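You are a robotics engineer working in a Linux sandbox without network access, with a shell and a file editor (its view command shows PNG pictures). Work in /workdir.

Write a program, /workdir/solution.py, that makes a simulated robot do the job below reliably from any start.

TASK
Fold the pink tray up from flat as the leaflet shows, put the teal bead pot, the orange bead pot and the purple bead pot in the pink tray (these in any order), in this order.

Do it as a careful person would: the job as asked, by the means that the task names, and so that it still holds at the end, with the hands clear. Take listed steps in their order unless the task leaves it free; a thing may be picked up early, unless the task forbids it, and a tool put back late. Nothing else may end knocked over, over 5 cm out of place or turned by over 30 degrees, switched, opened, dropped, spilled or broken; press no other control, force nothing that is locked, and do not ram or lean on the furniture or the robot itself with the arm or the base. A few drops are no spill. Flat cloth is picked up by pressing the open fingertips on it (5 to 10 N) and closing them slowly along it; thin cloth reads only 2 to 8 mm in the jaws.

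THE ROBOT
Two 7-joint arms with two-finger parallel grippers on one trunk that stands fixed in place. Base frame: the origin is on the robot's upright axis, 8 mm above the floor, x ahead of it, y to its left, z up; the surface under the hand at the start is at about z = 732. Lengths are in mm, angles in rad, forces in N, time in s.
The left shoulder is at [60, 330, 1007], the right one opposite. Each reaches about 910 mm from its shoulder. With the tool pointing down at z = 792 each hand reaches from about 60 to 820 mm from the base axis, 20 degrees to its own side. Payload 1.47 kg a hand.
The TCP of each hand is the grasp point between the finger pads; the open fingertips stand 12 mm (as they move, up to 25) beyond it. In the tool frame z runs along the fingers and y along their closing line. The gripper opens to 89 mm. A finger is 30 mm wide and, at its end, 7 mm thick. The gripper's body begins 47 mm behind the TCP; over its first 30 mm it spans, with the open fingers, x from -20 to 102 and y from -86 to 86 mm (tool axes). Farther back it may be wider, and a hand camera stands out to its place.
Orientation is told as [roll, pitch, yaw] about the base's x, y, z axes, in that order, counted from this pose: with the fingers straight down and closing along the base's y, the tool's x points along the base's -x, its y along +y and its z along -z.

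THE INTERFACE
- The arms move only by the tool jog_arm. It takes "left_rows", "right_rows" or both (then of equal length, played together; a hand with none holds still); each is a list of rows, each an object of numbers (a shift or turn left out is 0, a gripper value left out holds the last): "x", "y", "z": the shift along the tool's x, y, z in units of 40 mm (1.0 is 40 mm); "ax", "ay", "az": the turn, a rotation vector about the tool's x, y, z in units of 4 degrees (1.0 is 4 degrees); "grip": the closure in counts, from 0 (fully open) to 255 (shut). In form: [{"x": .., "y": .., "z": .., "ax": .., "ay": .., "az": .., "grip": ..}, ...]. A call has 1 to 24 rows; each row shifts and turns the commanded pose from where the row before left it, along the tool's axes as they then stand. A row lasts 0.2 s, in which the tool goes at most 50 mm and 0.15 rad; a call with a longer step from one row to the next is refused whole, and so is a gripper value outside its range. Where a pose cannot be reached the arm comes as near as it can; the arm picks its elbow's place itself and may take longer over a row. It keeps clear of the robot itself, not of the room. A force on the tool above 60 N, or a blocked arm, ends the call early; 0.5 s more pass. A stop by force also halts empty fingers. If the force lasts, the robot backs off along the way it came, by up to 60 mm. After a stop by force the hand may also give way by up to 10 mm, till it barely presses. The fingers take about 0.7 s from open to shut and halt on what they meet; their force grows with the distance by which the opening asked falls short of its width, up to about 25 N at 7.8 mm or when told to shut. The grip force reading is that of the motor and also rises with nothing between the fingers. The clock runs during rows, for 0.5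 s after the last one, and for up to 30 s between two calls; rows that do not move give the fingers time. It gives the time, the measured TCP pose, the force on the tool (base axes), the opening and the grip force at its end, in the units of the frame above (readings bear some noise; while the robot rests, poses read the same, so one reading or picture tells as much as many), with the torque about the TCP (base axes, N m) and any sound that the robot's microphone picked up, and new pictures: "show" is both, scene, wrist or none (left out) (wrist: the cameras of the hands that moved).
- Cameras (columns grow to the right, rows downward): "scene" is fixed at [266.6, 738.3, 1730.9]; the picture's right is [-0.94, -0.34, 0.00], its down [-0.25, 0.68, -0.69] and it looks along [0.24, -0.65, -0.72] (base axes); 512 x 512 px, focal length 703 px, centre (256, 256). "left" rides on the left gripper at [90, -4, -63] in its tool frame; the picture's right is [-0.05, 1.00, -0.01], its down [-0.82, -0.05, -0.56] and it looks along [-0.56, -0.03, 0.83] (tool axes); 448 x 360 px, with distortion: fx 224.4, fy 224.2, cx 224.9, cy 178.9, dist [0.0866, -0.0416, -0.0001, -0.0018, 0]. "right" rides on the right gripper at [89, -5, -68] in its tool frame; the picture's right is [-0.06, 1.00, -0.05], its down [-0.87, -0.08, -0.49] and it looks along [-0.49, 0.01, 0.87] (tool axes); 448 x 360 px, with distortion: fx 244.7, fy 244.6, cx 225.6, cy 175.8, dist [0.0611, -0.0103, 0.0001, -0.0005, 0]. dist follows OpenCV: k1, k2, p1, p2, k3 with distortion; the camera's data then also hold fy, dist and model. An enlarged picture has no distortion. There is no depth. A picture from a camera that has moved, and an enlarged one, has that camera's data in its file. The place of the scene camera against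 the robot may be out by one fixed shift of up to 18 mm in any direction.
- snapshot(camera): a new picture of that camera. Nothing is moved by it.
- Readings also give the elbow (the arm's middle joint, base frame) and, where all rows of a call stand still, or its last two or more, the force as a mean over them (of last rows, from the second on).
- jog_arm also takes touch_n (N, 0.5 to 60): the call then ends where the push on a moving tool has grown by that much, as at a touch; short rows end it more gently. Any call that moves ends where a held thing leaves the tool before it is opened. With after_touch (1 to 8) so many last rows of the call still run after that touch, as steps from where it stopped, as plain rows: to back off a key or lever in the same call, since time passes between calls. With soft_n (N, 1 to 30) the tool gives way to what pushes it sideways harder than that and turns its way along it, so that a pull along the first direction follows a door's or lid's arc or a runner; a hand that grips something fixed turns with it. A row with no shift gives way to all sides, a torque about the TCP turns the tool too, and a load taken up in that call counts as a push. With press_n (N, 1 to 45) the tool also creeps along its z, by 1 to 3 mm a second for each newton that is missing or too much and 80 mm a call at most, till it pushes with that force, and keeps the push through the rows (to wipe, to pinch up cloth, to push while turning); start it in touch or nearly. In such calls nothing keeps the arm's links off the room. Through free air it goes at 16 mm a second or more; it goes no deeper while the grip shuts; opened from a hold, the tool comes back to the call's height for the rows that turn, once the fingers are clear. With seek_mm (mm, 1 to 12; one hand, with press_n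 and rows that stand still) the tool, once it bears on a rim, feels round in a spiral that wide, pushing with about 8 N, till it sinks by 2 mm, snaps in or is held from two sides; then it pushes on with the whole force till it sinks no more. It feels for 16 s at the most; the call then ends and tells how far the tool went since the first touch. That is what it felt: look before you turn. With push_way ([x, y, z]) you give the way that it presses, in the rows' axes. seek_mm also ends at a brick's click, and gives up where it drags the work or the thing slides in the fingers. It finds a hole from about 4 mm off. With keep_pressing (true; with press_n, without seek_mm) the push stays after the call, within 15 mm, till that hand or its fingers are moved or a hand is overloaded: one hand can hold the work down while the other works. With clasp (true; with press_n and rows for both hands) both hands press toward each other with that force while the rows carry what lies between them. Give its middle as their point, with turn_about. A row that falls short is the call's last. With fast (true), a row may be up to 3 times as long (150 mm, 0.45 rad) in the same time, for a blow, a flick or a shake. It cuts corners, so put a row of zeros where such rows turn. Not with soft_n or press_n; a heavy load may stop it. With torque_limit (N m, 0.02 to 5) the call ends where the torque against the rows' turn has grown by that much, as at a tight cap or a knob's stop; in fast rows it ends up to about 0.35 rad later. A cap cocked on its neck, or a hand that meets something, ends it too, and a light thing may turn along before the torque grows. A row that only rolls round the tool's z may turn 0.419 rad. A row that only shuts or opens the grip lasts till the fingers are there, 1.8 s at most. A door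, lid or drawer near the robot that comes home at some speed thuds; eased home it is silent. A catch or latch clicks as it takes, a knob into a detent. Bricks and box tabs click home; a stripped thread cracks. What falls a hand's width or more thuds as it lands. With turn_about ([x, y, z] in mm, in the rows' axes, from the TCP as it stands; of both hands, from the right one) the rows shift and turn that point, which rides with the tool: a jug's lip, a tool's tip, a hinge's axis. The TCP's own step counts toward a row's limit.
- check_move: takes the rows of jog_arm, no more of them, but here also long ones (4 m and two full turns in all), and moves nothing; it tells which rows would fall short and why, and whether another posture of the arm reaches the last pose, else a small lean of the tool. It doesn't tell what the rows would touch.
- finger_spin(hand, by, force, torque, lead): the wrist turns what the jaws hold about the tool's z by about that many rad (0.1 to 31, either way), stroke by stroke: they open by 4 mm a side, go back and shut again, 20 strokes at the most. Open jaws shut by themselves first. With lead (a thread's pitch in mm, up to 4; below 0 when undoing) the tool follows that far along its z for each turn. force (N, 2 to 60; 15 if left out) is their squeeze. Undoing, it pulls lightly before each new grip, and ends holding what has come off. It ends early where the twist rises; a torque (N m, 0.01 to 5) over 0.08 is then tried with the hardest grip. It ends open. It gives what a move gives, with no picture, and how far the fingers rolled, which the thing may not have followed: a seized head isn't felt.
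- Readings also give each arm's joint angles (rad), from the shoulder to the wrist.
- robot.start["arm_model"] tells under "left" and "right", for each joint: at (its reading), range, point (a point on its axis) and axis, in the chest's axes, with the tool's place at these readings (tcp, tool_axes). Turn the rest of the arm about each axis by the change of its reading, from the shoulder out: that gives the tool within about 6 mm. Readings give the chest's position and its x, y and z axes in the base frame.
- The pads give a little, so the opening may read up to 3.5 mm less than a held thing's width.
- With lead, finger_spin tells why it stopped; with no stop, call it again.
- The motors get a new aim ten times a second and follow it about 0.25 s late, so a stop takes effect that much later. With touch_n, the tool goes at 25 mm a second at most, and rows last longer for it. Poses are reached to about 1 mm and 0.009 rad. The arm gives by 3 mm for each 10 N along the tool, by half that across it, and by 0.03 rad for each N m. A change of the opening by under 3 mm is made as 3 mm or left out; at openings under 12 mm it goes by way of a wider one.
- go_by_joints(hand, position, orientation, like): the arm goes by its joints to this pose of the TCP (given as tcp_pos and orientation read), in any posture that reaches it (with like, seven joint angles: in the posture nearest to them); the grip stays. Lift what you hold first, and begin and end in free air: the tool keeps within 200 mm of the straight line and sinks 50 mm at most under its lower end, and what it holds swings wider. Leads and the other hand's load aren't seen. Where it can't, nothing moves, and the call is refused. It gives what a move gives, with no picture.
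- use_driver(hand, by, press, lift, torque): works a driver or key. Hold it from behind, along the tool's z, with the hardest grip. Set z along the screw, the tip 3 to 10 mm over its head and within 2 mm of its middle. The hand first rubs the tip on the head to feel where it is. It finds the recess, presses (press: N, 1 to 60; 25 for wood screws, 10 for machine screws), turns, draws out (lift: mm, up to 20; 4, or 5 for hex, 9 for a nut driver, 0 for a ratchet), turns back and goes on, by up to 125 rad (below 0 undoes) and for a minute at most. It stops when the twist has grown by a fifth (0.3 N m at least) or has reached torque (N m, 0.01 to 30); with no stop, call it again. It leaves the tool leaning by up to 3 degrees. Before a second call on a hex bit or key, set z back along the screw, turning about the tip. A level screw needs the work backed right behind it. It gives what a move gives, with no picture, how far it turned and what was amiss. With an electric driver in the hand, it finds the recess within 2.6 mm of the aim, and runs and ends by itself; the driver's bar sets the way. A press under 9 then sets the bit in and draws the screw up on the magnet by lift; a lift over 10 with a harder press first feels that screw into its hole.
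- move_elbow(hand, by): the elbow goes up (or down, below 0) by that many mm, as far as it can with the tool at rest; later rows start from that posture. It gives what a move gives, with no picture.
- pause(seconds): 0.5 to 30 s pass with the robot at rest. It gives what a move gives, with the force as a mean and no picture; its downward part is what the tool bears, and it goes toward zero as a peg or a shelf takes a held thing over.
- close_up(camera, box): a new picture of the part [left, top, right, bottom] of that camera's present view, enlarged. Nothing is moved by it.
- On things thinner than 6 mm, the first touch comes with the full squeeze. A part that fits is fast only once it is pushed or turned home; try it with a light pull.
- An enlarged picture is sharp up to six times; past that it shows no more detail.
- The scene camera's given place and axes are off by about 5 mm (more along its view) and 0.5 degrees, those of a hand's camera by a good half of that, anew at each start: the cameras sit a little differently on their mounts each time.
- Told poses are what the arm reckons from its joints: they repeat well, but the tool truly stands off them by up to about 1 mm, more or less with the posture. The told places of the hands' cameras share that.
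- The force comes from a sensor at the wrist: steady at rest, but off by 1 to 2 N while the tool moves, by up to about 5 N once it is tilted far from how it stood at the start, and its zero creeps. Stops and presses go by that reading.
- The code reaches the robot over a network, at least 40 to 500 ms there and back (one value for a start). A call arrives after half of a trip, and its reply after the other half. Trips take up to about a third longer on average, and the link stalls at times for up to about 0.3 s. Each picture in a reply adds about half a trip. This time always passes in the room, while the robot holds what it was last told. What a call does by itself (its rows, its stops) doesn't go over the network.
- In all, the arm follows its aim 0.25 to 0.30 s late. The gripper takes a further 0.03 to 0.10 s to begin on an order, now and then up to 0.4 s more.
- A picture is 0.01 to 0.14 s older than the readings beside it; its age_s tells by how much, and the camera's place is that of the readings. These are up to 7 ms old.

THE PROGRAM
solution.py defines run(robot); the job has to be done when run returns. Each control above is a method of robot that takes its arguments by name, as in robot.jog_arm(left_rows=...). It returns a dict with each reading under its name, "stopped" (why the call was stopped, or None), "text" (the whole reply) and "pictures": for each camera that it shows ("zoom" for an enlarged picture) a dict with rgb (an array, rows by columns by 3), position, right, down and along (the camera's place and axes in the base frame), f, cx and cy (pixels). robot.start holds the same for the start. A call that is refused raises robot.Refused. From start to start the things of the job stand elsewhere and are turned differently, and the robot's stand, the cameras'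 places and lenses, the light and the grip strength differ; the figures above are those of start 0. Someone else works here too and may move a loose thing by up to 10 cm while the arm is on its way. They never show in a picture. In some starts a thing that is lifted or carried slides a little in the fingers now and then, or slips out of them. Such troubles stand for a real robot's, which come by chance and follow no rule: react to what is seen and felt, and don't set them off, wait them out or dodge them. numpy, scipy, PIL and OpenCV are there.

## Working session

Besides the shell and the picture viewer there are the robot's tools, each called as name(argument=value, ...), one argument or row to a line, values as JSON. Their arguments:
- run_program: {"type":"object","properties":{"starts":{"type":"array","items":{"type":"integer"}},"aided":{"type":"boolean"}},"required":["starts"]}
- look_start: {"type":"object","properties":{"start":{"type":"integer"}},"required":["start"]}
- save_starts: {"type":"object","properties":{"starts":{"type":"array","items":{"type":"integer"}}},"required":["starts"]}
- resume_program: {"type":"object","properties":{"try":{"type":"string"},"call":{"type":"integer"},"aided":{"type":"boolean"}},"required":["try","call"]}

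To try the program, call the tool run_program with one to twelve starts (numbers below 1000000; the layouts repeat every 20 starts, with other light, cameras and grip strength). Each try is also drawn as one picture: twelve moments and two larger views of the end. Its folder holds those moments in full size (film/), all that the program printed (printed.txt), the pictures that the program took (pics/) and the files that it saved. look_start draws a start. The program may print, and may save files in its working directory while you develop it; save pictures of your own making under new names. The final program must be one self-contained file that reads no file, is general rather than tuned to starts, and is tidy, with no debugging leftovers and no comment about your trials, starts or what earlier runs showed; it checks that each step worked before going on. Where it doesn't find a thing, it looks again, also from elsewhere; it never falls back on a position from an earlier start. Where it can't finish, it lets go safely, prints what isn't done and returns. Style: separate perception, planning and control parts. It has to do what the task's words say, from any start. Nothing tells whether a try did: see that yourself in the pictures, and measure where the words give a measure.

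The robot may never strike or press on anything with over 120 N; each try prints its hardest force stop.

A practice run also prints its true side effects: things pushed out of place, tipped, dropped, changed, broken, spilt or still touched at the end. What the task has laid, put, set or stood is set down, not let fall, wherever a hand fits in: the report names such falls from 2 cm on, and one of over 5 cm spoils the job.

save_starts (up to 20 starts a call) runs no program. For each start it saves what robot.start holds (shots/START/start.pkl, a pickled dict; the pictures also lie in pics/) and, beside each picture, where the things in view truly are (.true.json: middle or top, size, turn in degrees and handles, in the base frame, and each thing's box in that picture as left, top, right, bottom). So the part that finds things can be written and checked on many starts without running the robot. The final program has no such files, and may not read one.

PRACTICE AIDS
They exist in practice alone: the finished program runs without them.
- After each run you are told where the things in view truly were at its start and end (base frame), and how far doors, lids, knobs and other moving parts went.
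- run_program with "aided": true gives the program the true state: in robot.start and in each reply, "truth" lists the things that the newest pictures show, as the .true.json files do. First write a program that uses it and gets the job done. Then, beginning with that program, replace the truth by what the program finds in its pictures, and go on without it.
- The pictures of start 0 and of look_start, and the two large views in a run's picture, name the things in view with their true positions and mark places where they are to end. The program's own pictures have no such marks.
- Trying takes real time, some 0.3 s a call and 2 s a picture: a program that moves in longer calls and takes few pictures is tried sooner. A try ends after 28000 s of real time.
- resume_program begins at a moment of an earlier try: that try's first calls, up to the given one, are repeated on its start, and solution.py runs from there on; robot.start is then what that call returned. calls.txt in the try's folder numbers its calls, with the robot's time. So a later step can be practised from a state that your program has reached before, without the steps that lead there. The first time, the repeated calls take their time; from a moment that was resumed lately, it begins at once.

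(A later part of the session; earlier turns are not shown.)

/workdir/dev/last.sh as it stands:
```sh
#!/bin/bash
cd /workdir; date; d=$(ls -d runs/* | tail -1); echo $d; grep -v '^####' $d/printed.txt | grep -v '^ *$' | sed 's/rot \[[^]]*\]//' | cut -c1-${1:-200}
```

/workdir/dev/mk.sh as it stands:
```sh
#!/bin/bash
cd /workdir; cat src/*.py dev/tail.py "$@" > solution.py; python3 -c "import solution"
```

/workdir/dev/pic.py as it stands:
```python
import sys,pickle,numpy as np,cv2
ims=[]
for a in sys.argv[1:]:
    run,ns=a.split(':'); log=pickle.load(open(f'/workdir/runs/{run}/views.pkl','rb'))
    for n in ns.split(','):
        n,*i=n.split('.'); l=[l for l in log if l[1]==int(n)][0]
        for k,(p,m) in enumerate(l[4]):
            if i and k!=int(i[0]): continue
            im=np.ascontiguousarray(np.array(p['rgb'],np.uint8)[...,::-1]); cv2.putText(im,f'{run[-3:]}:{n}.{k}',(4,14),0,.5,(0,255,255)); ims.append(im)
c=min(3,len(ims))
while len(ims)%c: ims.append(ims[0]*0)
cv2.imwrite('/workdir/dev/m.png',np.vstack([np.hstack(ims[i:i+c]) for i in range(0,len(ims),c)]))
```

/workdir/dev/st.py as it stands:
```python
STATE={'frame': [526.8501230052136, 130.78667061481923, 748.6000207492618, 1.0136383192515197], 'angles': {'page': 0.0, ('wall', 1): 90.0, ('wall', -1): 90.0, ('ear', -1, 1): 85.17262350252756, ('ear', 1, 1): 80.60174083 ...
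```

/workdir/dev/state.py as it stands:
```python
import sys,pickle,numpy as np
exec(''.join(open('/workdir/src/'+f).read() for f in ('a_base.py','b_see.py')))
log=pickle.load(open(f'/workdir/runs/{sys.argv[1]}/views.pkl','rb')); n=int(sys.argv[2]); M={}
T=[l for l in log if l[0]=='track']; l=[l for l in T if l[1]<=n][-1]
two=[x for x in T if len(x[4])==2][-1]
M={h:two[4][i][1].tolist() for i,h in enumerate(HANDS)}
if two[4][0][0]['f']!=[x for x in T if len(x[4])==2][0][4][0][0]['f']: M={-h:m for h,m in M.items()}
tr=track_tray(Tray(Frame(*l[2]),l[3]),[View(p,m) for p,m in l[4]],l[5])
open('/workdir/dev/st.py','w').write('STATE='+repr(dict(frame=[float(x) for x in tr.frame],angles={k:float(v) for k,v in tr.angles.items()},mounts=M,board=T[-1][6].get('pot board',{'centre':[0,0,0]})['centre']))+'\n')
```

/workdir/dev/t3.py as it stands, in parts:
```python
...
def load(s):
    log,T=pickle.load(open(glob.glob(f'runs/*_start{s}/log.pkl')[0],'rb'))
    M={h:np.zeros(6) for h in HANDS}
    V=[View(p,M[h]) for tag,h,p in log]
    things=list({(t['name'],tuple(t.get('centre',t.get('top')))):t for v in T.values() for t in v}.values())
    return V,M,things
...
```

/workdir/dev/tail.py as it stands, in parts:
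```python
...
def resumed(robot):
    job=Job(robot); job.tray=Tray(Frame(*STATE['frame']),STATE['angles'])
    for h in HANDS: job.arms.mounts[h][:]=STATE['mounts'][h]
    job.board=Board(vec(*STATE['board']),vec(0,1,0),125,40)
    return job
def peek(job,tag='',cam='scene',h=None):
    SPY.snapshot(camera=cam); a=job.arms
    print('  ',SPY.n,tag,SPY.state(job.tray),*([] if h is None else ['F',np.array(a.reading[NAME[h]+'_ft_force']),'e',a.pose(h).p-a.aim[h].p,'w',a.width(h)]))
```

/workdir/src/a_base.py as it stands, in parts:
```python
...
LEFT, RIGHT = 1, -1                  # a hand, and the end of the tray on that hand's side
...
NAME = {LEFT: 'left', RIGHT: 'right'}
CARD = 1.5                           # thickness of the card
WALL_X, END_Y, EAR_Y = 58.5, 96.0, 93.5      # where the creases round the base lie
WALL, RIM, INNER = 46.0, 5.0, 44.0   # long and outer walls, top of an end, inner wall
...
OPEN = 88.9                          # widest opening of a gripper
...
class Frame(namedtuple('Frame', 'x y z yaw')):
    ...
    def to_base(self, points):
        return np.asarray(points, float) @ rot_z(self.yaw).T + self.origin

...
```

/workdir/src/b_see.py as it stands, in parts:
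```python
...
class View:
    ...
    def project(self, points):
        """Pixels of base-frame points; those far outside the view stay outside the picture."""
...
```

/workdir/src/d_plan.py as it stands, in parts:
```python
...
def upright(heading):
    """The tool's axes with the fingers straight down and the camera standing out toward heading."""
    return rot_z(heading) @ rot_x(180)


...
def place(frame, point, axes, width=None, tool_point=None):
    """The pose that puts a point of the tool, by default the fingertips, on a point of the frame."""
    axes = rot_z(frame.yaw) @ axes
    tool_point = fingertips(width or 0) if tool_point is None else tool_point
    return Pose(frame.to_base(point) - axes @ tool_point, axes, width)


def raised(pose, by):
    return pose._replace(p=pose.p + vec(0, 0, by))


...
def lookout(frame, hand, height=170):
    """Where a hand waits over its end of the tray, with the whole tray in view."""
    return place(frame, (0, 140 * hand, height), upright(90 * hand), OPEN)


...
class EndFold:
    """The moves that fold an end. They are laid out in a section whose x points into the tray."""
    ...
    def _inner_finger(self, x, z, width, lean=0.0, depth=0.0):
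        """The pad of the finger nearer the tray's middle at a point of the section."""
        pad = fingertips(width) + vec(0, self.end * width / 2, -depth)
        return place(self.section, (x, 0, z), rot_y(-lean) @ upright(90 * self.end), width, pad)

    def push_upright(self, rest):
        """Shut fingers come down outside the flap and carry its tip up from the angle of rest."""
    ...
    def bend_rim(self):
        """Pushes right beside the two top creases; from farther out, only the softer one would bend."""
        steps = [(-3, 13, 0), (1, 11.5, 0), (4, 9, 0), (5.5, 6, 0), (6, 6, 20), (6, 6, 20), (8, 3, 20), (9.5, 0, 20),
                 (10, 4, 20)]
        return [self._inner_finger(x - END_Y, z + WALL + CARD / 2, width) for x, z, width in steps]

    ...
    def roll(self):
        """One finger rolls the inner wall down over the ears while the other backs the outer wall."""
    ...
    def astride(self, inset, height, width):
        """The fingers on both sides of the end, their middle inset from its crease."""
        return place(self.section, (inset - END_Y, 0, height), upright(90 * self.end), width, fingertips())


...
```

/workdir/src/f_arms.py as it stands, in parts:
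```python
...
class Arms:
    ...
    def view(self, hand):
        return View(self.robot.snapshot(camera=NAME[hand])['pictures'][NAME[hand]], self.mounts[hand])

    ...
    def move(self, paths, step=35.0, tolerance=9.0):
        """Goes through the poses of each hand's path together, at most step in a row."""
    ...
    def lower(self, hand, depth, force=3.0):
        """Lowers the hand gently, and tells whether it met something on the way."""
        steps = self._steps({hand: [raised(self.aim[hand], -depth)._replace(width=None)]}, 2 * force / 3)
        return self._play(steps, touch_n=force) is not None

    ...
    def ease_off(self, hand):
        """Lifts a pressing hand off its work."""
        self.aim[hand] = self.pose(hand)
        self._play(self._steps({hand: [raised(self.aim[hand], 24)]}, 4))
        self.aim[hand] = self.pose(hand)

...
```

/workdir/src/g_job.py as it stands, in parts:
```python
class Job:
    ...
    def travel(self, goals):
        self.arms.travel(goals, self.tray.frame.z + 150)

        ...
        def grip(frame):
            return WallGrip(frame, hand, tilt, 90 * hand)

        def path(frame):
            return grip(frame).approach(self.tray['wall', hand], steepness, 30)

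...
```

```bash
cd /workdir && ls shots | head -30; python3 -c "
import json
d=json.load(open('shots/0/pics/000_scene.true.json'))
for t in (d if isinstance(d,list) else d.get('things',d)):
    if 'tray' in t['name']: print(t)
" | cut -c1-500; cat dev/x1.py dev/x2.py; diff <(sed -n '/^class EndFold/,/^def blank_outline/p' runs/051_start116/solution.py) <(sed -n '/^class EndFold/,/^def blank_outline/p' runs/052_start116/solution.py); diff <(sed -n '/def raise_end/,/# ---- pots/p' runs/051_start116/solution.py) <(sed -n '/def raise_end/,/# ---- pots/p' runs/052_start116/solution.py)
```

```text
0
1
10
11
12
13
14
15
16
17
18
19
2
20
21
22
24
25
3
35
36
39
4
41
5
56
6
7
8
9
{'name': 'pink tray', 'centre': [575.0, 68.0, 732.0], 'size': [191.0, 117.0, 2.0], 'yaw': 65.0, 'tilt': 0, 'foot_top_z': [731.0, 733.0], 'box': [159, 298, 286, 401]}
{'name': 'pink tray inside', 'top': [572.0, 70.0, 733.0], 'size': [152.0, 91.0], 'yaw': 65.0}
{'name': 'pink tray back wall', 'centre': [501.0, 102.0, 732.0], 'moves': 'turns', 'axis': [0.42, 0.91, 0.0], 'pivot': [522.0, 92.0, 732.0], 'now': -0.0, 'shut_open': [90.0, 0.0], 'box': [206, 335, 305, 418]}
{'name': 'pink tray right back ear', 'centre': [552.0, 209.0, 732.0], 'handles': [[565.0, 227.0, 732.0]], 'moves': 'turns', 'axis': [0.91, -0.42, 0.0], 'pivot': [540.0, 187.0, 732.0], 'now': -0.0, 'shut_open': [90.0, 0.0], 'box': [183, 401, 225, 433]}
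{'name': 'pink tray left back ear', 'centre': [453.0, -7.0, 732.0], 'handles': [[448.0, -27.0, 732.0]], 'moves': 'turns', 'axis': [-0.91, 0.42, 0.0], 'pivot': [462.0, 17.0, 732.0], 'now': 0.0, 'shut_open': [90.0, 0.0], 'box': [287, 320, 318, 350]}
{'name': 'pink tray right outer wall', 'centre': [625.0, 176.0, 732.0], 'moves': 'turns', 'axis': [0.91, -0.42, 0.0], 'pivot': [615.0, 155.0, 732.0], 'now': 0.0, 'shut_open': [90.0, 0.0], 'box': [137, 359, 205, 420]}
{'name': 'pink tray right wall top', 'centre': [636.0, 199.0, 732.0], 'moves': 'turns', 'axis': [0.91, -0.42, 0.0], 'pivot': [635.0, 197.0, 732.0], 'now': -0.0, 'shut_open': [90.0, 0.0], 'box': [137, 375, 182, 420]}
{'name': 'pink tray left outer wall', 'centre': [526.0, -40.0, 732.0], 'moves': 'turns', 'axis': [-0.91, 0.42, 0.0], 'pivot': [535.0, -19.0, 732.0], 'now': 0.0, 'shut_open': [90.0, 0.0], 'box': [240, 284, 304, 335]}
{'name': 'pink tray right inner wall', 'centre': [646.0, 222.0, 732.0], 'handles': [[652.0, 235.0, 732.0]], 'moves': 'turns', 'axis': [0.91, -0.42, 0.0], 'pivot': [637.0, 201.0, 732.0], 'now': -0.0, 'shut_open': [90.0, 0.0], 'box': [116, 377, 180, 437]}
{'name': 'pink tray left inner wall', 'centre': [505.0, -86.0, 732.0], 'handles': [[499.0, -99.0, 732.0]], 'moves': 'turns', 'axis': [-0.91, 0.42, 0.0], 'pivot': [514.0, -65.0, 732.0], 'now': -0.0, 'shut_open': [90.0, 0.0], 'box': [261, 280, 320, 317]}
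{'name': 'pink tray left wall top', 'centre': [515.0, -63.0, 732.0], 'moves': 'turns', 'axis': [-0.91, 0.42, 0.0], 'pivot': [516.0, -61.0, 732.0], 'now': -0.0, 'shut_open': [90.0, 0.0], 'box': [259, 284, 305, 319]}
def main(robot):
    job=resumed(robot); a=job.arms; peel=Peel(job.tray.frame)
    job.travel({LEFT: peel.pin(50), RIGHT: peel.first(50, -8)})
    job.feel_level(LEFT, peel.pin(9), 16); a.press(LEFT, 4)
    level = 6 - job.feel_level(RIGHT, peel.first(6, -8), 14); peek(job,'touch','right',RIGHT)
    peel = Peel(peel.frame._replace(z=peel.frame.z + level))
    a.move({RIGHT: peel.butt()}, step=2); peek(job,'butt','right',RIGHT)
    for i,p in enumerate(peel.walk()):
        a.move({RIGHT:[p]}); peek(job,i,'right',RIGHT)
def main(robot):
    job=resumed(robot); job.place_blank=lambda:None
    for name,step in job.steps()[1:]: step()
    print('DONE')
41a42,46
>     def gather(self):
>         """The outer finger stands up an end that was rolled before and has sprung open."""
>         steps = ((-46, 95), (-46, 22), (-16, 25), (-2, 30), (-2, 42))
>         return [self._inner_finger(x - END_Y + 84, z, 84) for x, z in steps]
> 
57,59c62,66
< def ear_clamp(frame, end, height, width):
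<     """The fingertips on the top edges of the two folded ears of an end."""
<     return place(frame, (0, end * END_Y, height), upright(90 * end), width)
---
> def ear_clamp(frame, angle, lift):
>     """The left fingertips over the top edges of the left ears, with the far wall at that angle."""
>     inset, height = 18.0, 43.3
>     x, z = WALL_X + height * cos(angle) - inset * sin(angle), CARD / 2 + height * sin(angle) + inset * cos(angle)
>     return place(frame, (x - (WALL_X - inset), END_Y, z + lift), upright(90), 2 * (WALL_X - inset))
16,25c16,33
<     def clamp_ears(self, end):
<         """Holds the tray down by the ears of an end and draws them together, which squares the long walls."""
<         for hand in HANDS:
<             self.let_go(hand)
<         self.look(HANDS, LONG_CREASES)
<         frame = self.approach(lambda frame: {end: ear_clamp(frame, end, 95, OPEN)})
<         level = 60 - self.feel_level(end, ear_clamp(frame, end, 60, OPEN), 22, 2)
<         steps = ((1, OPEN), (2.5, 80), (4, 72), (6, 64), (8, 56), (9.5, 56), (11, 56))
<         self.arms.move({end: [ear_clamp(frame, end, level - drop, width) for drop, width in steps for _ in range(2)]})
<         self.expect({('wall', wall): 90 for wall in WALLS})
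---
>     def square_walls(self):
>         """The left hand draws the far wall upright by its ear, and then holds the tray down by both left ears."""
>         for _ in range(3):
>             self.hold(RIGHT)
>             self.arms.move({RIGHT: [self.holds[RIGHT].at(90)]})
>             self.look([LEFT], LONG_CREASES)
>             frame, angle = self.tray.frame, self.tray['wall', FAR]
>             self.travel({LEFT: ear_clamp(frame, angle, 45)})
>             level = 8 - self.feel_level(LEFT, ear_clamp(frame, angle, 8), 16, 2)
>             self.arms.move({LEFT: [ear_clamp(frame, angle, level - 1.5) for angle in np.linspace(angle, 95, 6)]}, step=2)
>             self.arms.press(LEFT, 16)
>             self.let_go(RIGHT)
>             self.expect(dict.fromkeys(LONG_CREASES, 86))
>             self.observe([RIGHT], LONG_CREASES)
>             if min(self.tray[crease] for crease in LONG_CREASES) > 82:
>                 return
>             self.arms.ease_off(LEFT)
>         raise Failure('the long walls could not be held square')
28,31c36,38
<         """Rolls the end over its ears and squeezes the tabs home; the hand stays shut on it."""
<         self.look([end], [('outer', end)])
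<         fold = EndFold(self.tray.frame, end)
<         path = fold.push_upright(self.tray['outer', end])
---
>         """Rolls the end over its ears and squeezes its tabs into their slots."""
>         fold, rolled = EndFold(self.tray.frame, end), self.tray['roll', end] > 25
>         path = fold.gather() if rolled else fold.push_upright(self.tray['outer', end])
34c41
<         self.arms.move({end: fold.bend_rim() + fold.roll()}, step=4)
---
>         self.arms.move({end: fold.roll()[2:] if rolled else fold.bend_rim() + fold.roll()}, step=4)
38,41c45,56
<             self.arms.move({end: [fold.astride(7, 4.5, 18)]}, step=3)
<             self.arms.move({end: [fold.astride(inset, 4.5, 0) for inset in (6, 5, 4, 4)]})
<             if 4 < self.arms.grip(end, 0) < 7.5:
<                 self.expect({('outer', end): 90, ('roll', end): 90, **{('ear', wall, end): 90 for wall in WALLS}})
---
>             self.arms.move({end: [fold.astride(7, 5, 18)]}, step=3)
>             self.arms.move({end: [fold.astride(inset, 5, 0) for inset in (6, 4.5, 3, 3)]})
>             if self.arms.grip(end, 0) < 7.5:
>                 break
>         self.arms.move({end: [fold.astride(3, 0, 0)]}, step=2)      # so the opening pads drag the tabs down
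>         self.arms.grip(end, 45)
>         self.expect({('outer', end): 90, ('roll', end): 90, **{('ear', wall, end): 90 for wall in WALLS}})
> 
>     def close_end(self, end):
>         for attempt in range(4):
>             self.look([end], [('outer', end), ('roll', end)] if attempt else [('outer', end)])
>             if attempt and self.tray['outer', end] > 80:
43c58,59
<         raise Failure(f'the tabs of the {NAME[end]} end do not go home')
---
>             self.roll_end(end)
>         raise Failure(f'the {NAME[end]} end does not stay locked')
46,47c62,68
<         self.clamp_ears(LEFT)
<         self.roll_end(RIGHT)
---
>         self.square_walls()
>         self.close_end(RIGHT)
>         fold = EndFold(self.tray.frame, RIGHT)
>         self.travel({RIGHT: fold.astride(RIM / 2, 70, 30)})
>         self.arms.move({RIGHT: [fold.astride(RIM / 2, 15, 30)]}, step=15)
>         if self.arms.grip(RIGHT, 0) < 4:
>             raise Failure('the right hand could not grip the locked end')
49,51c70,75
<         self.roll_end(LEFT)
<         for hand in HANDS:
<             self.arms.grip(hand, 45)
---
>         self.close_end(LEFT)
>         self.arms.move({RIGHT: [fold.astride(RIM / 2, 11, 0)]}, step=2)
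>         self.arms.grip(RIGHT, 45)
>         self.check_ends()
> 
>     def check_ends(self):
```

```bash
cd /workdir && python3 dev/pic.py 052_start116:290,307 051_start116:260,276,295 && cat runs/052_start116/calls.txt | sed -n '288,310p' | cut -c1-200
```

```text
288 578.1 s snapshot
289 580.5 s jog_arm
290 580.9 s snapshot
291 583.1 s jog_arm
292 586.4 s go_by_joints
293 588.1 s jog_arm
294 593.8 s jog_arm
295 599.5 s jog_arm
296 603.0 s jog_arm
297 604.6 s jog_arm
298 606.4 s jog_arm
299 607.9 s jog_arm
300 609.6 s jog_arm
301 610.7 s jog_arm
302 612.2 s jog_arm
303 614.2 s jog_arm
304 616.1 s jog_arm
305 618.8 s go_by_joints
306 620.3 s jog_arm
307 620.7 s snapshot
308 622.9 s jog_arm
309 625.8 s go_by_joints
310 627.1 s jog_arm
```

View /workdir/dev/m.png

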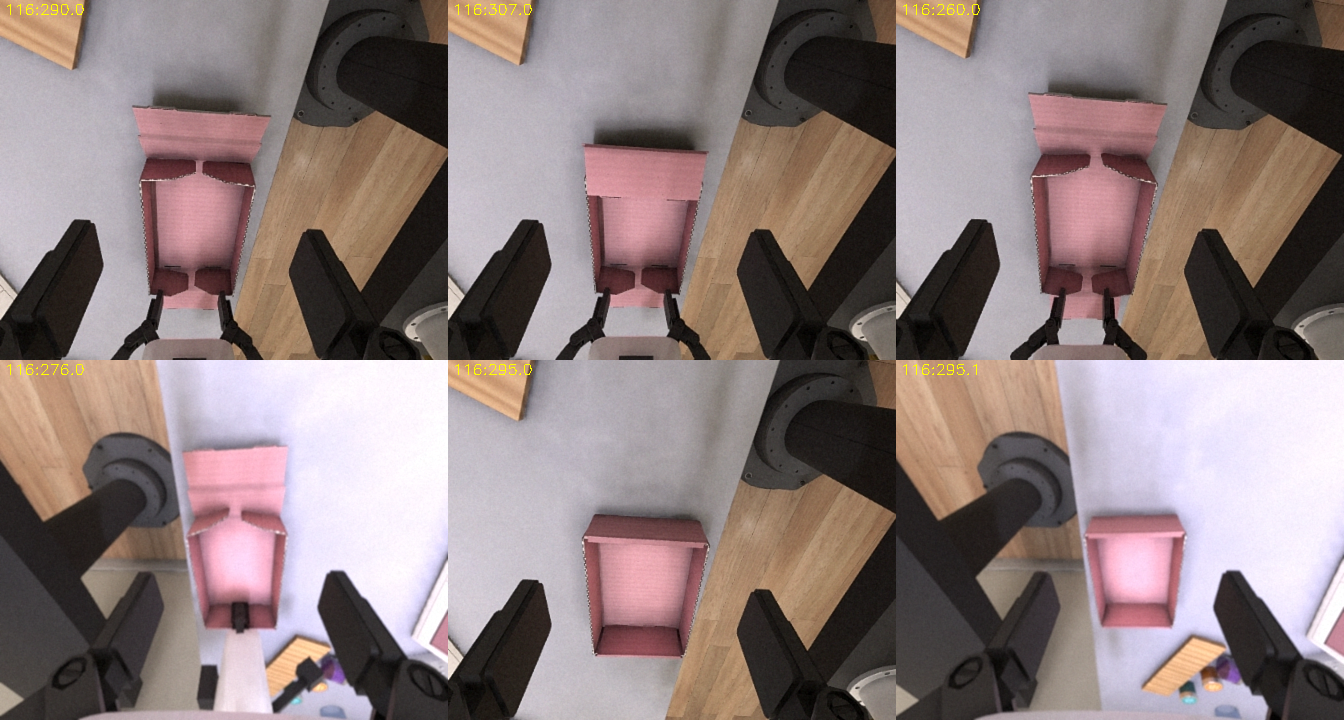

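```bash
cd /workdir && python3 dev/state.py 052_start116 290 && cat > dev/x4.py <<'EOF'
def main(robot):
    job=resumed(robot); a=job.arms; end=RIGHT
    st=SPY.state; SPY.state=lambda t:' '.join(x for x in st(t).split(' ') if 'L' not in x)
    pk=lambda t:peek(job,t,'right',end)
    fold = EndFold(job.tray.frame, end); path = fold.push_upright(job.tray['outer', end])
    job.travel({end: path[0]})
    a.move({end:path[1:]},step=9); pk('u')
    b=fold.bend_rim()
    a.move({end:b[:-1]},step=4); pk('b')
    r=fold.roll()
    a.move({end:b[-1:]+r[:3]},step=4); pk('r195')
    a.move({end:r[3:6]},step=4); pk('r230')
    a.move({end:r[6:]},step=4); pk('r260')
    a.move({end: [fold.astride(5.7, 12, 0)]}, step=2); pk('sq1')
    a.grip(end, 18); pk('op')
    a.move({end: [fold.astride(7, 5, 18)]}, step=3); pk('low')
    a.move({end: [fold.astride(inset, 5, 0) for inset in (6, 4.5, 3, 3)]}); a.grip(end,0); pk('sq2')
    a.move({end: [fold.astride(3, 0, 0)]}, step=2); pk('pre')
    a.move({end: [fold.astride(3, -5, 0)]}, step=2,tolerance=20); pk('pre2')
    a.move({end: [fold.astride(3, -10, 0)]}, step=2,tolerance=20); pk('pre3')
    a.move({end: [fold.astride(3, 3, 0)]}, step=2,tolerance=20); pk('back')
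    a.grip(end,18); pk('op')
EOF
dev/mk.sh dev/st.py dev/x4.py
```

```text
(no output)
```

resume_program(
  try="052_start116",
  call=290,
  aided=true,
)

```text
start 116: the program ran to its end; ended at 629 s after 33 calls; force stops 0; side effects: bead pot board was pushed out of place; gift tray left front ear is still touched; gift tray left back ear is still touched; picture: runs/053_start116/film.png
truly, at the start (base frame, mm): pink tray middle [614.0, 21.0, 741.0], turned -115.0 degrees; bead pot middle [545.0, -324.0, 769.0], turned -20.0 degrees; pink tray inside top [618.0, 19.0, 742.0], turned -115.0 degrees; bead pot middle [523.0, -244.0, 770.0], turned 79.0 degrees; bead pot middle [531.0, -166.0, 771.0], turned -35.0 degrees; pink tray front wall middle [540.0, 55.0, 741.0], turned to -0.0 degrees (shut 90.0, open 0.0); pink tray left front ear middle [591.0, 162.0, 741.0], turned to 0.0 degrees (shut 90.0, open 0.0); pink tray right front ear middle [492.0, -53.0, 741.0], turned to -0.0 degrees (shut 90.0, open 0.0); pink tray left outer wall middle [664.0, 129.0, 741.0], turned to 0.0 degrees (shut 90.0, open 0.0); pot board middle [536.0, -242.0, 747.0], turned 4.0 degrees; pink tray right outer wall middle [564.0, -87.0, 741.0], turned to -0.1 degrees (shut 90.0, open 0.0); pink tray left wall top middle [674.0, 152.0, 741.0], turned to 0.0 degrees (shut 90.0, open 0.0); pink tray right inner wall middle [543.0, -133.0, 741.0], turned to 0.1 degrees (shut 90.0, open 0.0); pink tray right wall top middle [554.0, -110.0, 741.0], turned to 0.0 degrees (shut 90.0, open 0.0); pink tray left inner wall middle [685.0, 175.0, 741.0], turned to 0.0 degrees (shut 90.0, open 0.0); pink tray back wall middle [688.0, -13.0, 741.0], turned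 to -0.0 degrees (shut 90.0, open 0.0)
truly, at the end (base frame, mm): pink tray middle [510.0, 110.0, 741.0], turned -91.0 degrees; bead pot middle [634.0, -301.0, 757.0], turned -16.0 degrees; pink tray inside top [514.0, 110.0, 742.0], turned -91.0 degrees; bead pot middle [667.0, -228.0, 757.0], turned 83.0 degrees; bead pot middle [726.0, -165.0, 757.0], turned -43.0 degrees; pink tray right inner wall middle [509.0, 19.0, 766.0], turned to 104.0 degrees (shut 90.0, open 0.0); pink tray right outer wall middle [509.0, 14.0, 764.0], turned to 89.8 degrees (shut 90.0, open 0.0); pink tray right wall top middle [509.0, 17.0, 788.0], turned to 74.9 degrees (shut 90.0, open 0.0); pink tray right front ear middle [476.0, 17.0, 762.0], turned to 89.6 degrees (shut 90.0, open 0.0); pink tray right back ear middle [541.0, 16.0, 762.0], turned to 89.6 degrees (shut 90.0, open 0.0); pink tray left front ear middle [479.0, 207.0, 762.0], turned to 84.7 degrees (shut 90.0, open 0.0); pink tray left back ear middle [546.0, 210.0, 762.0], turned to 73.7 degrees (shut 90.0, open 0.0); pink tray left outer wall middle [512.0, 229.0, 741.0], turned to 0.3 degrees (shut 90.0, open 0.0); pink tray left wall top middle [513.0, 254.0, 742.0], turned to 6.3 degrees (shut 90.0, open 0.0); pink tray left inner wall middle [513.0, 279.0, 745.0], turned to 1.3 degrees (shut 90.0, open 0.0); pink tray front wall middle [452.0, 111.0, 764.0], turned to 91.7 degrees (shut 90.0, open 0.0)
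truly, parts that move: pink tray front wall turns from 90 (shut) to 0 (open) degrees: -0 at the start, -0 to 135 on the way, 91.7 at the end; pink tray left front ear turns from 90 (shut) to 0 (open) degrees: 0 at the start, -0.1 to 116.7 on the way, 84.7 at the end; pink tray right front ear turns from 90 (shut) to 0 (open) degrees: -0 at the start, -0.3 to 121.7 on the way, 89.6 at the end; pink tray left outer wall turns from 90 (shut) to 0 (open) degrees: 0 at the start, 0 to 40.9 on the way, 0.3 at the end; pink tray right outer wall turns from 90 (shut) to 0 (open) degrees: -0.1 at the start, -2.5 to 90.5 on the way, 89.8 at the end; pink tray left wall top turns from 90 (shut) to 0 (open) degrees: 0 at the start, 0 to 11.2 on the way, 6.3 at the end; pink tray right inner wall turns from 90 (shut) to 0 (open) degrees: 0.1 at the start, -3.3 to 108 on the way, 104 at the end; pink tray right wall top turns from 90 (shut) to 0 (open) degrees: 0 at the start, -3.5 to 85.7 on the way, 74.9 at the end
```

```bash
cd /workdir && dev/last.sh
```

```text
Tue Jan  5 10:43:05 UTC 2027
runs/053_start116
   5 u err[ 1.  -0.8 -0.3] efR90 enR90 iR6 oR90 tR7 wf92 F [ 0.6 -1.4  1.6] e [ 0.2 -0.1  0.1] w 0.0
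   7 b err[ 1.  -0.8 -0.3] efR90 enR90 iR8 oR90 tR68 wf92 F [ 0.  -0.6  5.2] e [0.6 1.4 3.7] w 20.4
   9 r195 err[ 1.  -0.8 -0.3] efR90 enR90 iR31 oR90 tR75 wn92 F [ 1.  -0.4  2. ] e [-0.2 -0.3  1. ] w 43.2
   11 r230 err[ 1.  -0.8 -0.3] efR90 enR90 iR57 oR90 tR83 wn92 F [0.9 0.6 2.3] e [-0.  -0.   0.9] w 29.1
  STOP 12 stopped in row 4 (right hand): the held thing left the tool; the commanded pose is now the
   14 r260 err[ 1.  -0.8 -0.3] efR90 enR90 iR82 oR90 tR86 wn92 F [1.1 2.7 1.5] e [0.2 1.4 1. ] w 14.4
   16 sq1 err[-0.  -0.8 -0.3] efR90 enR90 iR108 oR90 tR72 wn92 F [-0.5 -2.7  5.7] e [ 0.6 -2.5  1.9] w 6.3
   18 op err[-0.  -0.8 -0.3] efR90 enR90 iR96 oR89 tR72 wn92 F [0.1 0.6 0.7] e [ 0.5 -2.2  1.8] w 18.3
   20 low err[-0.  -0.8 -0.3] efR90 enR90 iR93 oR89 tR74 wn92 F [0.7 0.6 1.2] e [ 0.4 -0.2  0.2] w 18.3
   22 grip -1 6.3
   23 sq2 err[-0.  -0.8 -0.3] efR90 enR90 iR108 oR90 tR72 wn92 F [-0.3 -0.5  0.9] e [ 0.2  0.2 -0.3] w 6.3
   25 pre err[-0.  -0.8 -0.3] efR90 enR90 iR108 oR90 tR72 wn92 F [-4.  -3.6 10.1] e [0.3 0.1 4.5] w 6.3
   27 pre2 err[-0.  -0.8 -0.3] efR90 enR90 iR108 oR90 tR73 wn92 F [-7.  -6.6 18.9] e [0.6 0.3 9.4] w 6.3
   29 pre3 err[-0.  -0.8 -0.3] efR90 enR90 iR107 oR90 tR74 wn92 F [-9.  -8.2 26.2] e [ 0.8  0.3 14.4] w 6.3
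   31 back err[-0.  -0.8 -0.3] efR90 enR90 iR106 oR90 tR75 wn92 F [1.6 1.3 1.9] e [0.6 0.2 1.2] w 6.3
   33 op err[-0.  -0.8 -0.3] efR90 enR90 iR104 oR90 tR75 wn92 F [ 0.3 -0.2  0.6] e [0.2 0.5 0.2] w 18.3
```

```bash
cd /workdir && cat > dev/x4.py <<'EOF'
def main(robot):
    job=resumed(robot); a=job.arms; end=RIGHT
    st=SPY.state; SPY.state=lambda t:' '.join(x for x in st(t).split(' ') if 'L' not in x)
    pk=lambda t:peek(job,t,'right',end)
    fold = EndFold(job.tray.frame, end); path = fold.push_upright(job.tray['outer', end])
    F=lambda x,z,w=20:fold._inner_finger(x - END_Y, z + WALL + CARD / 2, w)
    job.travel({end: path[0]})
    a.move({end:path[1:]},step=9)
    b=fold.bend_rim()
    a.move({end:b[:-1]},step=4); pk('b')
    for x,z in ((9.5,-3),(9.5,-6),(9.5,-9),(9.5,-12)):
        a.move({end:[F(x,z)]},step=4,tolerance=20); pk(f'b{z}')
    r=fold.roll()
    a.move({end:b[-1:]+r[:3]},step=4); pk('r195')
    a.move({end:r[3:6]},step=4); pk('r230')
    a.move({end:r[6:]},step=4); pk('r260')
    a.move({end: [fold.astride(5.7, 12, 0)]}, step=2); pk('sq1')
    a.grip(end, 18); pk('op')
    a.move({end: [fold.astride(7, 5, 18)]}, step=3); pk('low')
    a.move({end: [fold.astride(inset, 5, 0) for inset in (6, 4.5, 3, 3)]}); a.grip(end,0); pk('sq2')
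    a.move({end: [fold.astride(3, 0, 0)]}, step=2); pk('pre')
    a.grip(end,18); pk('op')
    a.move({end: [fold.astride(3, 55, 18),fold.astride(8, 55, 0),fold.astride(8, 52, 0)]}, step=10); pk('above')
    a.lower(end,12,3); pk('touch')
    a.move({end:[raised(a.aim[end],-4)]},step=2,tolerance=20); pk('p')
    a.move({end:[raised(a.aim[end],-4)]},step=2,tolerance=20); pk('p')
    a.move({end:[raised(a.aim[end],20)]},step=4,tolerance=20); pk('off')
EOF
dev/mk.sh dev/st.py dev/x4.py
```

```text
(no output)
```

resume_program(
  try="052_start116",
  call=290,
  aided=true,
)

```text
start 116: the program ran to its end; ended at 639 s after 43 calls; force stops 0; side effects: bead pot board was pushed out of place; gift tray left front ear is still touched; gift tray left back ear is still touched; picture: runs/054_start116/film.png
truly, at the start (base frame, mm): pink tray middle [614.0, 21.0, 741.0], turned -115.0 degrees; bead pot middle [545.0, -324.0, 769.0], turned -20.0 degrees; pink tray inside top [618.0, 19.0, 742.0], turned -115.0 degrees; bead pot middle [523.0, -244.0, 770.0], turned 79.0 degrees; bead pot middle [531.0, -166.0, 771.0], turned -35.0 degrees; pink tray front wall middle [540.0, 55.0, 741.0], turned to -0.0 degrees (shut 90.0, open 0.0); pink tray left front ear middle [591.0, 162.0, 741.0], turned to 0.0 degrees (shut 90.0, open 0.0); pink tray right front ear middle [492.0, -53.0, 741.0], turned to -0.0 degrees (shut 90.0, open 0.0); pink tray left outer wall middle [664.0, 129.0, 741.0], turned to 0.0 degrees (shut 90.0, open 0.0); pot board middle [536.0, -242.0, 747.0], turned 4.0 degrees; pink tray right outer wall middle [564.0, -87.0, 741.0], turned to -0.1 degrees (shut 90.0, open 0.0); pink tray left wall top middle [674.0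, 152.0, 741.0], turned to 0.0 degrees (shut 90.0, open 0.0); pink tray right inner wall middle [543.0, -133.0, 741.0], turned to 0.1 degrees (shut 90.0, open 0.0); pink tray right wall top middle [554.0, -110.0, 741.0], turned to 0.0 degrees (shut 90.0, open 0.0); pink tray left inner wall middle [685.0, 175.0, 741.0], turned to 0.0 degrees (shut 90.0, open 0.0); pink tray back wall middle [688.0, -13.0, 741.0], turned to -0.0 degrees (shut 90.0, open 0.0)
truly, at the end (base frame, mm): pink tray middle [510.0, 110.0, 741.0], turned -91.0 degrees; pink tray inside top [514.0, 110.0, 742.0], turned -91.0 degrees; pink tray right wall top middle [508.0, 16.0, 788.0], turned to 74.7 degrees (shut 90.0, open 0.0); pink tray left front ear middle [479.0, 206.0, 762.0], turned to 84.6 degrees (shut 90.0, open 0.0); pink tray left back ear middle [545.0, 209.0, 762.0], turned to 73.7 degrees (shut 90.0, open 0.0); pink tray right inner wall middle [508.0, 19.0, 766.0], turned to 104.2 degrees (shut 90.0, open 0.0); pink tray left outer wall middle [512.0, 229.0, 741.0], turned to 0.1 degrees (shut 90.0, open 0.0); pink tray right outer wall middle [508.0, 14.0, 764.0], turned to 89.5 degrees (shut 90.0, open 0.0); pink tray right front ear middle [476.0, 17.0, 762.0], turned to 89.5 degrees (shut 90.0, open 0.0); pink tray right back ear middle [541.0, 15.0, 762.0], turned to 89.5 degrees (shut 90.0, open 0.0); pink tray left wall top middle [513.0, 254.0, 742.0], turned to 6.3 degrees (shut 90.0, open 0.0); pink tray left inner wall middle [513.0, 279.0, 745.0], turned to 1.3 degrees (shut 90.0, open 0.0); pink tray front wall middle [452.0, 111.0, 764.0], turned to 91.7 degrees (shut 90.0, open 0.0); pink tray back wall middle [568.0, 109.0, 764.0], turned to 91.8 degrees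 (shut 90.0, open 0.0); pot board middle [601.0, -209.0, 746.0], turned -24.0 degrees; gift tray leaflet middle [891.0, 152.0, 873.0], turned -82.0 degrees
truly, parts that move: pink tray front wall turns from 90 (shut) to 0 (open) degrees: -0 at the start, -0 to 91.8 on the way, 91.7 at the end; pink tray left front ear turns from 90 (shut) to 0 (open) degrees: 0 at the start, 0 to 84.7 on the way, 84.6 at the end; pink tray right front ear turns from 90 (shut) to 0 (open) degrees: -0 at the start, -0 to 90.1 on the way, 89.5 at the end; pink tray left outer wall turns from 90 (shut) to 0 (open) degrees: 0 at the start, 0 to 0.5 on the way, 0.1 at the end; pink tray right outer wall turns from 90 (shut) to 0 (open) degrees: -0.1 at the start, -0.1 to 90.5 on the way, 89.5 at the end; pink tray left wall top turns from 90 (shut) to 0 (open) degrees: 0 at the start, 0 to 6.3 on the way, 6.3 at the end; pink tray right inner wall turns from 90 (shut) to 0 (open) degrees: 0.1 at the start, 0.1 to 106.8 on the way, 104.2 at the end; pink tray right wall top turns from 90 (shut) to 0 (open) degrees: 0 at the start, 0 to 101.5 on the way, 74.7 at the end
```

```bash
cd /workdir && dev/last.sh
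```

```text
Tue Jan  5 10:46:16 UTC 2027
runs/054_start116
   6 b err[ 1.  -0.8 -0.3] efR90 enR90 iR8 oR90 tR67 wf92 wn92 F [ 0.4 -0.5  4.9] e [1.  0.4 3.6] w 20.4
   8 b-3 err[ 1.  -0.8 -0.3] efR90 enR90 iR10 oR90 tR70 wf92 wn92 F [-0.5 -0.3  6.8] e [1.  1.8 5.3] w 20.7
   10 b-6 err[ 1.  -0.8 -0.3] efR90 enR90 iR11 oR90 tR82 wf92 wn92 F [-0.8  1.   7.8] e [1.1 2.6 5.8] w 21.3
   12 b-9 err[ 1.  -0.8 -0.3] efR90 enR90 iR8 oR89 tR99 wf92 wn92 F [0.5 1.3 8.3] e [1.2 2.9 6.4] w 21.3
   14 b-12 err[ 1.  -0.8 -0.3] efR90 enR90 iR8 oR89 tR102 wf92 wn92 F [0.4 3.5 9.7] e [1.2 4.2 7.6] w 21.9
   16 r195 err[ 1.  -0.8 -0.3] efR90 enR90 iR8 oR89 tR97 wf92 wn92 F [ 0.9 -0.4  1.9] e [ 0.6 -0.8  0.2] w 42.9
   18 r230 err[-0.  -0.8 -0.3] efR90 enR90 iR38 oR89 tR101 wf92 wn92 F [1.  0.5 2.5] e [ 0.5 -0.5  0.5] w 29.1
   20 r260 err[-0.  -0.8 -0.3] efR90 enR90 iR62 oR89 tR100 wf92 wn92 F [1.3 4.2 5.1] e [1.1 2.3 3.6] w 15.9
   22 sq1 err[-0.  -0.8 -0.3] efR90 enR90 iR69 oR89 tR95 wf92 wn92 F [-1.3  0.6  8.1] e [0.8 1.  4.6] w 15.3
   24 op err[-0.  -0.8 -0.3] efR90 enR90 iR70 oR89 tR91 wf92 wn92 F [0.5 1.3 0.2] e [1.2 1.4 4.9] w 18.3
   26 low err[-0.  -0.8 -0.3] efR90 enR90 iR73 oR89 tR92 wf92 wn92 F [0.4 2.2 3.1] e [0.4 0.3 2. ] w 18.3
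   28 grip -1 6.3
   29 sq2 err[-0.  -0.8 -0.3] efR90 enR90 iR107 oR90 tR74 wf92 wn92 F [1.3 1.1 4. ] e [ 0.7 -0.3  1.5] w 6.3
   31 pre err[-0.  -0.8 -0.3] efR90 enR90 iR106 oR90 tR74 wf92 wn92 F [-1.7 -1.5 11.9] e [ 0.7 -0.3  6.4] w 6.3
   33 op err[-0.  -0.8 -0.3] efR90 enR90 iR104 oR90 tR74 wf92 wn92 F [0.6 0.  0.7] e [ 0.7 -0.2  6.5] w 18.3
   35 above err[-0.  -0.8 -0.3] efR90 enR90 iR104 oR90 tR75 wf92 wn92 F [ 0.3 -0.4  0.7] e [ 0.8 -0.4 -0.1] w 0.0
   37 touch err[-0.  -0.8 -0.3] efR90 enR90 iR104 oR90 tR74 wf92 wn92 F [ 0.3 -0.4  1.2] e [0. 0. 0.] w 0.0
   39 p err[-0.  -0.8 -0.3] efR90 enR90 iR104 oR90 tR74 wf92 wn92 F [-1.7 -1.7  6.6] e [0.1 0.3 3.5] w 0.0
   41 p err[-0.  -0.8 -0.3] efR90 enR90 iR104 oR90 tR75 wf92 wn92 F [-2.6 -3.  11.9] e [1.  0.6 6.7] w 0.0
   43 off err[-0.  -0.8 -0.3] efR90 enR90 iR104 oR90 tR75 wf92 wn92 F [0.3 0.1 0.1] e [ 0.  -0.3 -0.2] w 0.0
```

```bash
cd /workdir && tail -3 runs/054_start116/calls.txt && cat > dev/x5.py <<'EOF'
def main(robot):
    job=resumed(robot); a=job.arms; end=RIGHT
    st=SPY.state; SPY.state=lambda t:' '.join(x for x in st(t).split(' ') if 'L' not in x)
    pk=lambda t:peek(job,t,'right',end)
    fr=job.tray.frame; shots=[]
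    def zoom(hand,pt,half=40):
        v=a.view(hand); u=v.project(fr.to_base(pt)); u=np.clip(u,half,[447-half,359-half])
        r=robot.close_up(camera=NAME[hand],box=[int(u[0]-half),int(u[1]-half),int(u[0]+half),int(u[1]+half)])
        shots.append((r['pictures']['zoom'],a.mounts[hand].copy()))
    a.move({end:[place(fr,(0,-96,90),upright(-90),OPEN)]})
    a.ease_off(LEFT); pk('Loff')
    job.travel({LEFT:place(fr,(0,120,70),upright(90),OPEN),RIGHT:lookout(fr,RIGHT)}); pk('free')
    zoom(LEFT,(28,191,5),50)
    job.travel({LEFT:place(fr,(0,-10,60),upright(90),OPEN),RIGHT:place(fr,(0,-260,170),upright(-90),OPEN)})
    zoom(LEFT,(28,91,0),45)
    job.travel({LEFT:place(fr,(0,-70,60),upright(90),OPEN),RIGHT:place(fr,(0,-300,170),upright(-90),OPEN)})
    zoom(LEFT,(20,-91,0),45)
    pickle.dump((tuple(fr),shots),open('shots.pkl','wb'))
    cv2.imwrite('z.png',np.hstack([cv2.resize(np.array(p['rgb'],np.uint8)[...,::-1],(512,512)) for p,m in shots]))
EOF
dev/mk.sh dev/st.py dev/x5.py
```

```text
331 636.2 s snapshot
332 638.4 s jog_arm
333 638.8 s snapshot
```

resume_program(
  try="054_start116",
  call=333,
  aided=true,
)

```text
start 116: the program ran to its end; ended at 671 s after 23 calls; force stops 0; side effects: bead pot board was pushed out of place; picture: runs/055_start116/film.png
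truly, at the start (base frame, mm): pink tray middle [614.0, 21.0, 741.0], turned -115.0 degrees; bead pot middle [545.0, -324.0, 769.0], turned -20.0 degrees; pink tray inside top [618.0, 19.0, 742.0], turned -115.0 degrees; bead pot middle [523.0, -244.0, 770.0], turned 79.0 degrees; bead pot middle [531.0, -166.0, 771.0], turned -35.0 degrees; pink tray front wall middle [540.0, 55.0, 741.0], turned to -0.0 degrees (shut 90.0, open 0.0); pink tray left front ear middle [591.0, 162.0, 741.0], turned to 0.0 degrees (shut 90.0, open 0.0); pink tray right front ear middle [492.0, -53.0, 741.0], turned to -0.0 degrees (shut 90.0, open 0.0); pink tray left outer wall middle [664.0, 129.0, 741.0], turned to 0.0 degrees (shut 90.0, open 0.0); pot board middle [536.0, -242.0, 747.0], turned 4.0 degrees; pink tray right outer wall middle [564.0, -87.0, 741.0], turned to -0.1 degrees (shut 90.0, open 0.0); pink tray left wall top middle [674.0, 152.0, 741.0], turned to 0.0 degrees (shut 90.0, open 0.0); pink tray right inner wall middle [543.0, -133.0, 741.0], turned to 0.1 degrees (shut 90.0, open 0.0); pink tray right wall top middle [554.0, -110.0, 741.0], turned to 0.0 degrees (shut 90.0, open 0.0); pink tray left inner wall middle [685.0, 175.0, 741.0], turned to 0.0 degrees (shut 90.0, open 0.0); pink tray back wall middle [688.0, -13.0, 741.0], turned to -0.0 degrees (shut 90.0, open 0.0)
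truly, at the end (base frame, mm): pink tray middle [510.0, 110.0, 741.0], turned -91.0 degrees; bead pot middle [634.0, -301.0, 757.0], turned -16.0 degrees; pink tray inside top [514.0, 110.0, 742.0], turned -91.0 degrees; bead pot middle [667.0, -228.0, 757.0], turned 83.0 degrees; bead pot middle [726.0, -165.0, 757.0], turned -43.0 degrees; pink tray right wall top middle [508.0, 16.0, 788.0], turned to 80.2 degrees (shut 90.0, open 0.0); pink tray right inner wall middle [508.0, 19.0, 765.0], turned to 98.8 degrees (shut 90.0, open 0.0); pink tray right outer wall middle [508.0, 14.0, 764.0], turned to 89.4 degrees (shut 90.0, open 0.0); pink tray right front ear middle [473.0, 17.0, 765.0], turned to 89.4 degrees (shut 90.0, open 0.0); pink tray right back ear middle [544.0, 15.0, 765.0], turned to 89.4 degrees (shut 90.0, open 0.0); pink tray front wall middle [449.0, 111.0, 764.0], turned to 83.8 degrees (shut 90.0, open 0.0); pink tray back wall middle [571.0, 109.0, 764.0], turned to 83.8 degrees (shut 90.0, open 0.0); pink tray left front ear middle [475.0, 211.0, 765.0], turned to 74.4 degrees (shut 90.0, open 0.0); pink tray left back ear middle [548.0, 210.0, 765.0], turned to 73.5 degrees (shut 90.0, open 0.0); pink tray left outer wall middle [512.0, 228.0, 746.0], turned to 11.9 degrees (shut 90.0, open 0.0); pot board middle [601.0, -209.0, 746.0], turned -24.0 degrees
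truly, parts that move: pink tray front wall turns from 90 (shut) to 0 (open) degrees: -0 at the start, -0 to 91.8 on the way, 83.8 at the end; pink tray left front ear turns from 90 (shut) to 0 (open) degrees: 0 at the start, 0 to 84.7 on the way, 74.4 at the end; pink tray right front ear turns from 90 (shut) to 0 (open) degrees: -0 at the start, -0 to 90.1 on the way, 89.4 at the end; pink tray left outer wall turns from 90 (shut) to 0 (open) degrees: 0 at the start, 0 to 11.9 on the way, 11.9 at the end; pink tray right outer wall turns from 90 (shut) to 0 (open) degrees: -0.1 at the start, -0.1 to 90.5 on the way, 89.4 at the end; pink tray left wall top turns from 90 (shut) to 0 (open) degrees: 0 at the start, 0 to 6.3 on the way, 6.3 at the end; pink tray right inner wall turns from 90 (shut) to 0 (open) degrees: 0.1 at the start, 0.1 to 106.8 on the way, 98.8 at the end; pink tray right wall top turns from 90 (shut) to 0 (open) degrees: 0 at the start, 0 to 101.5 on the way, 80.2 at the end
```

```bash
cd /workdir && dev/last.sh; ls $(ls -d runs/* | tail -1)
```

```text
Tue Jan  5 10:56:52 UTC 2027
runs/055_start116
  STOP 2 stopped in row 6 (left hand): the held thing left the tool; the commanded pose is now the 
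   4 Loff err[-0.  -0.8 -0.3] efR89 enR89 iR99 oR89 tR80 wf84 wn84 F [ 0.2 -0.3  0.7] e [ 0.4 -0.4 -0.5] w 88.8
   9 free err[-0.  -0.8 -0.3] efR89 enR89 iR99 oR89 tR80 wf84 wn84 F [ 0.4 -0.2  0.7] e [0. 0. 0.] w 88.8
calls.txt
film
film.png
pics
printed.txt
shots.pkl
solution.py
views.pkl
z.png
```

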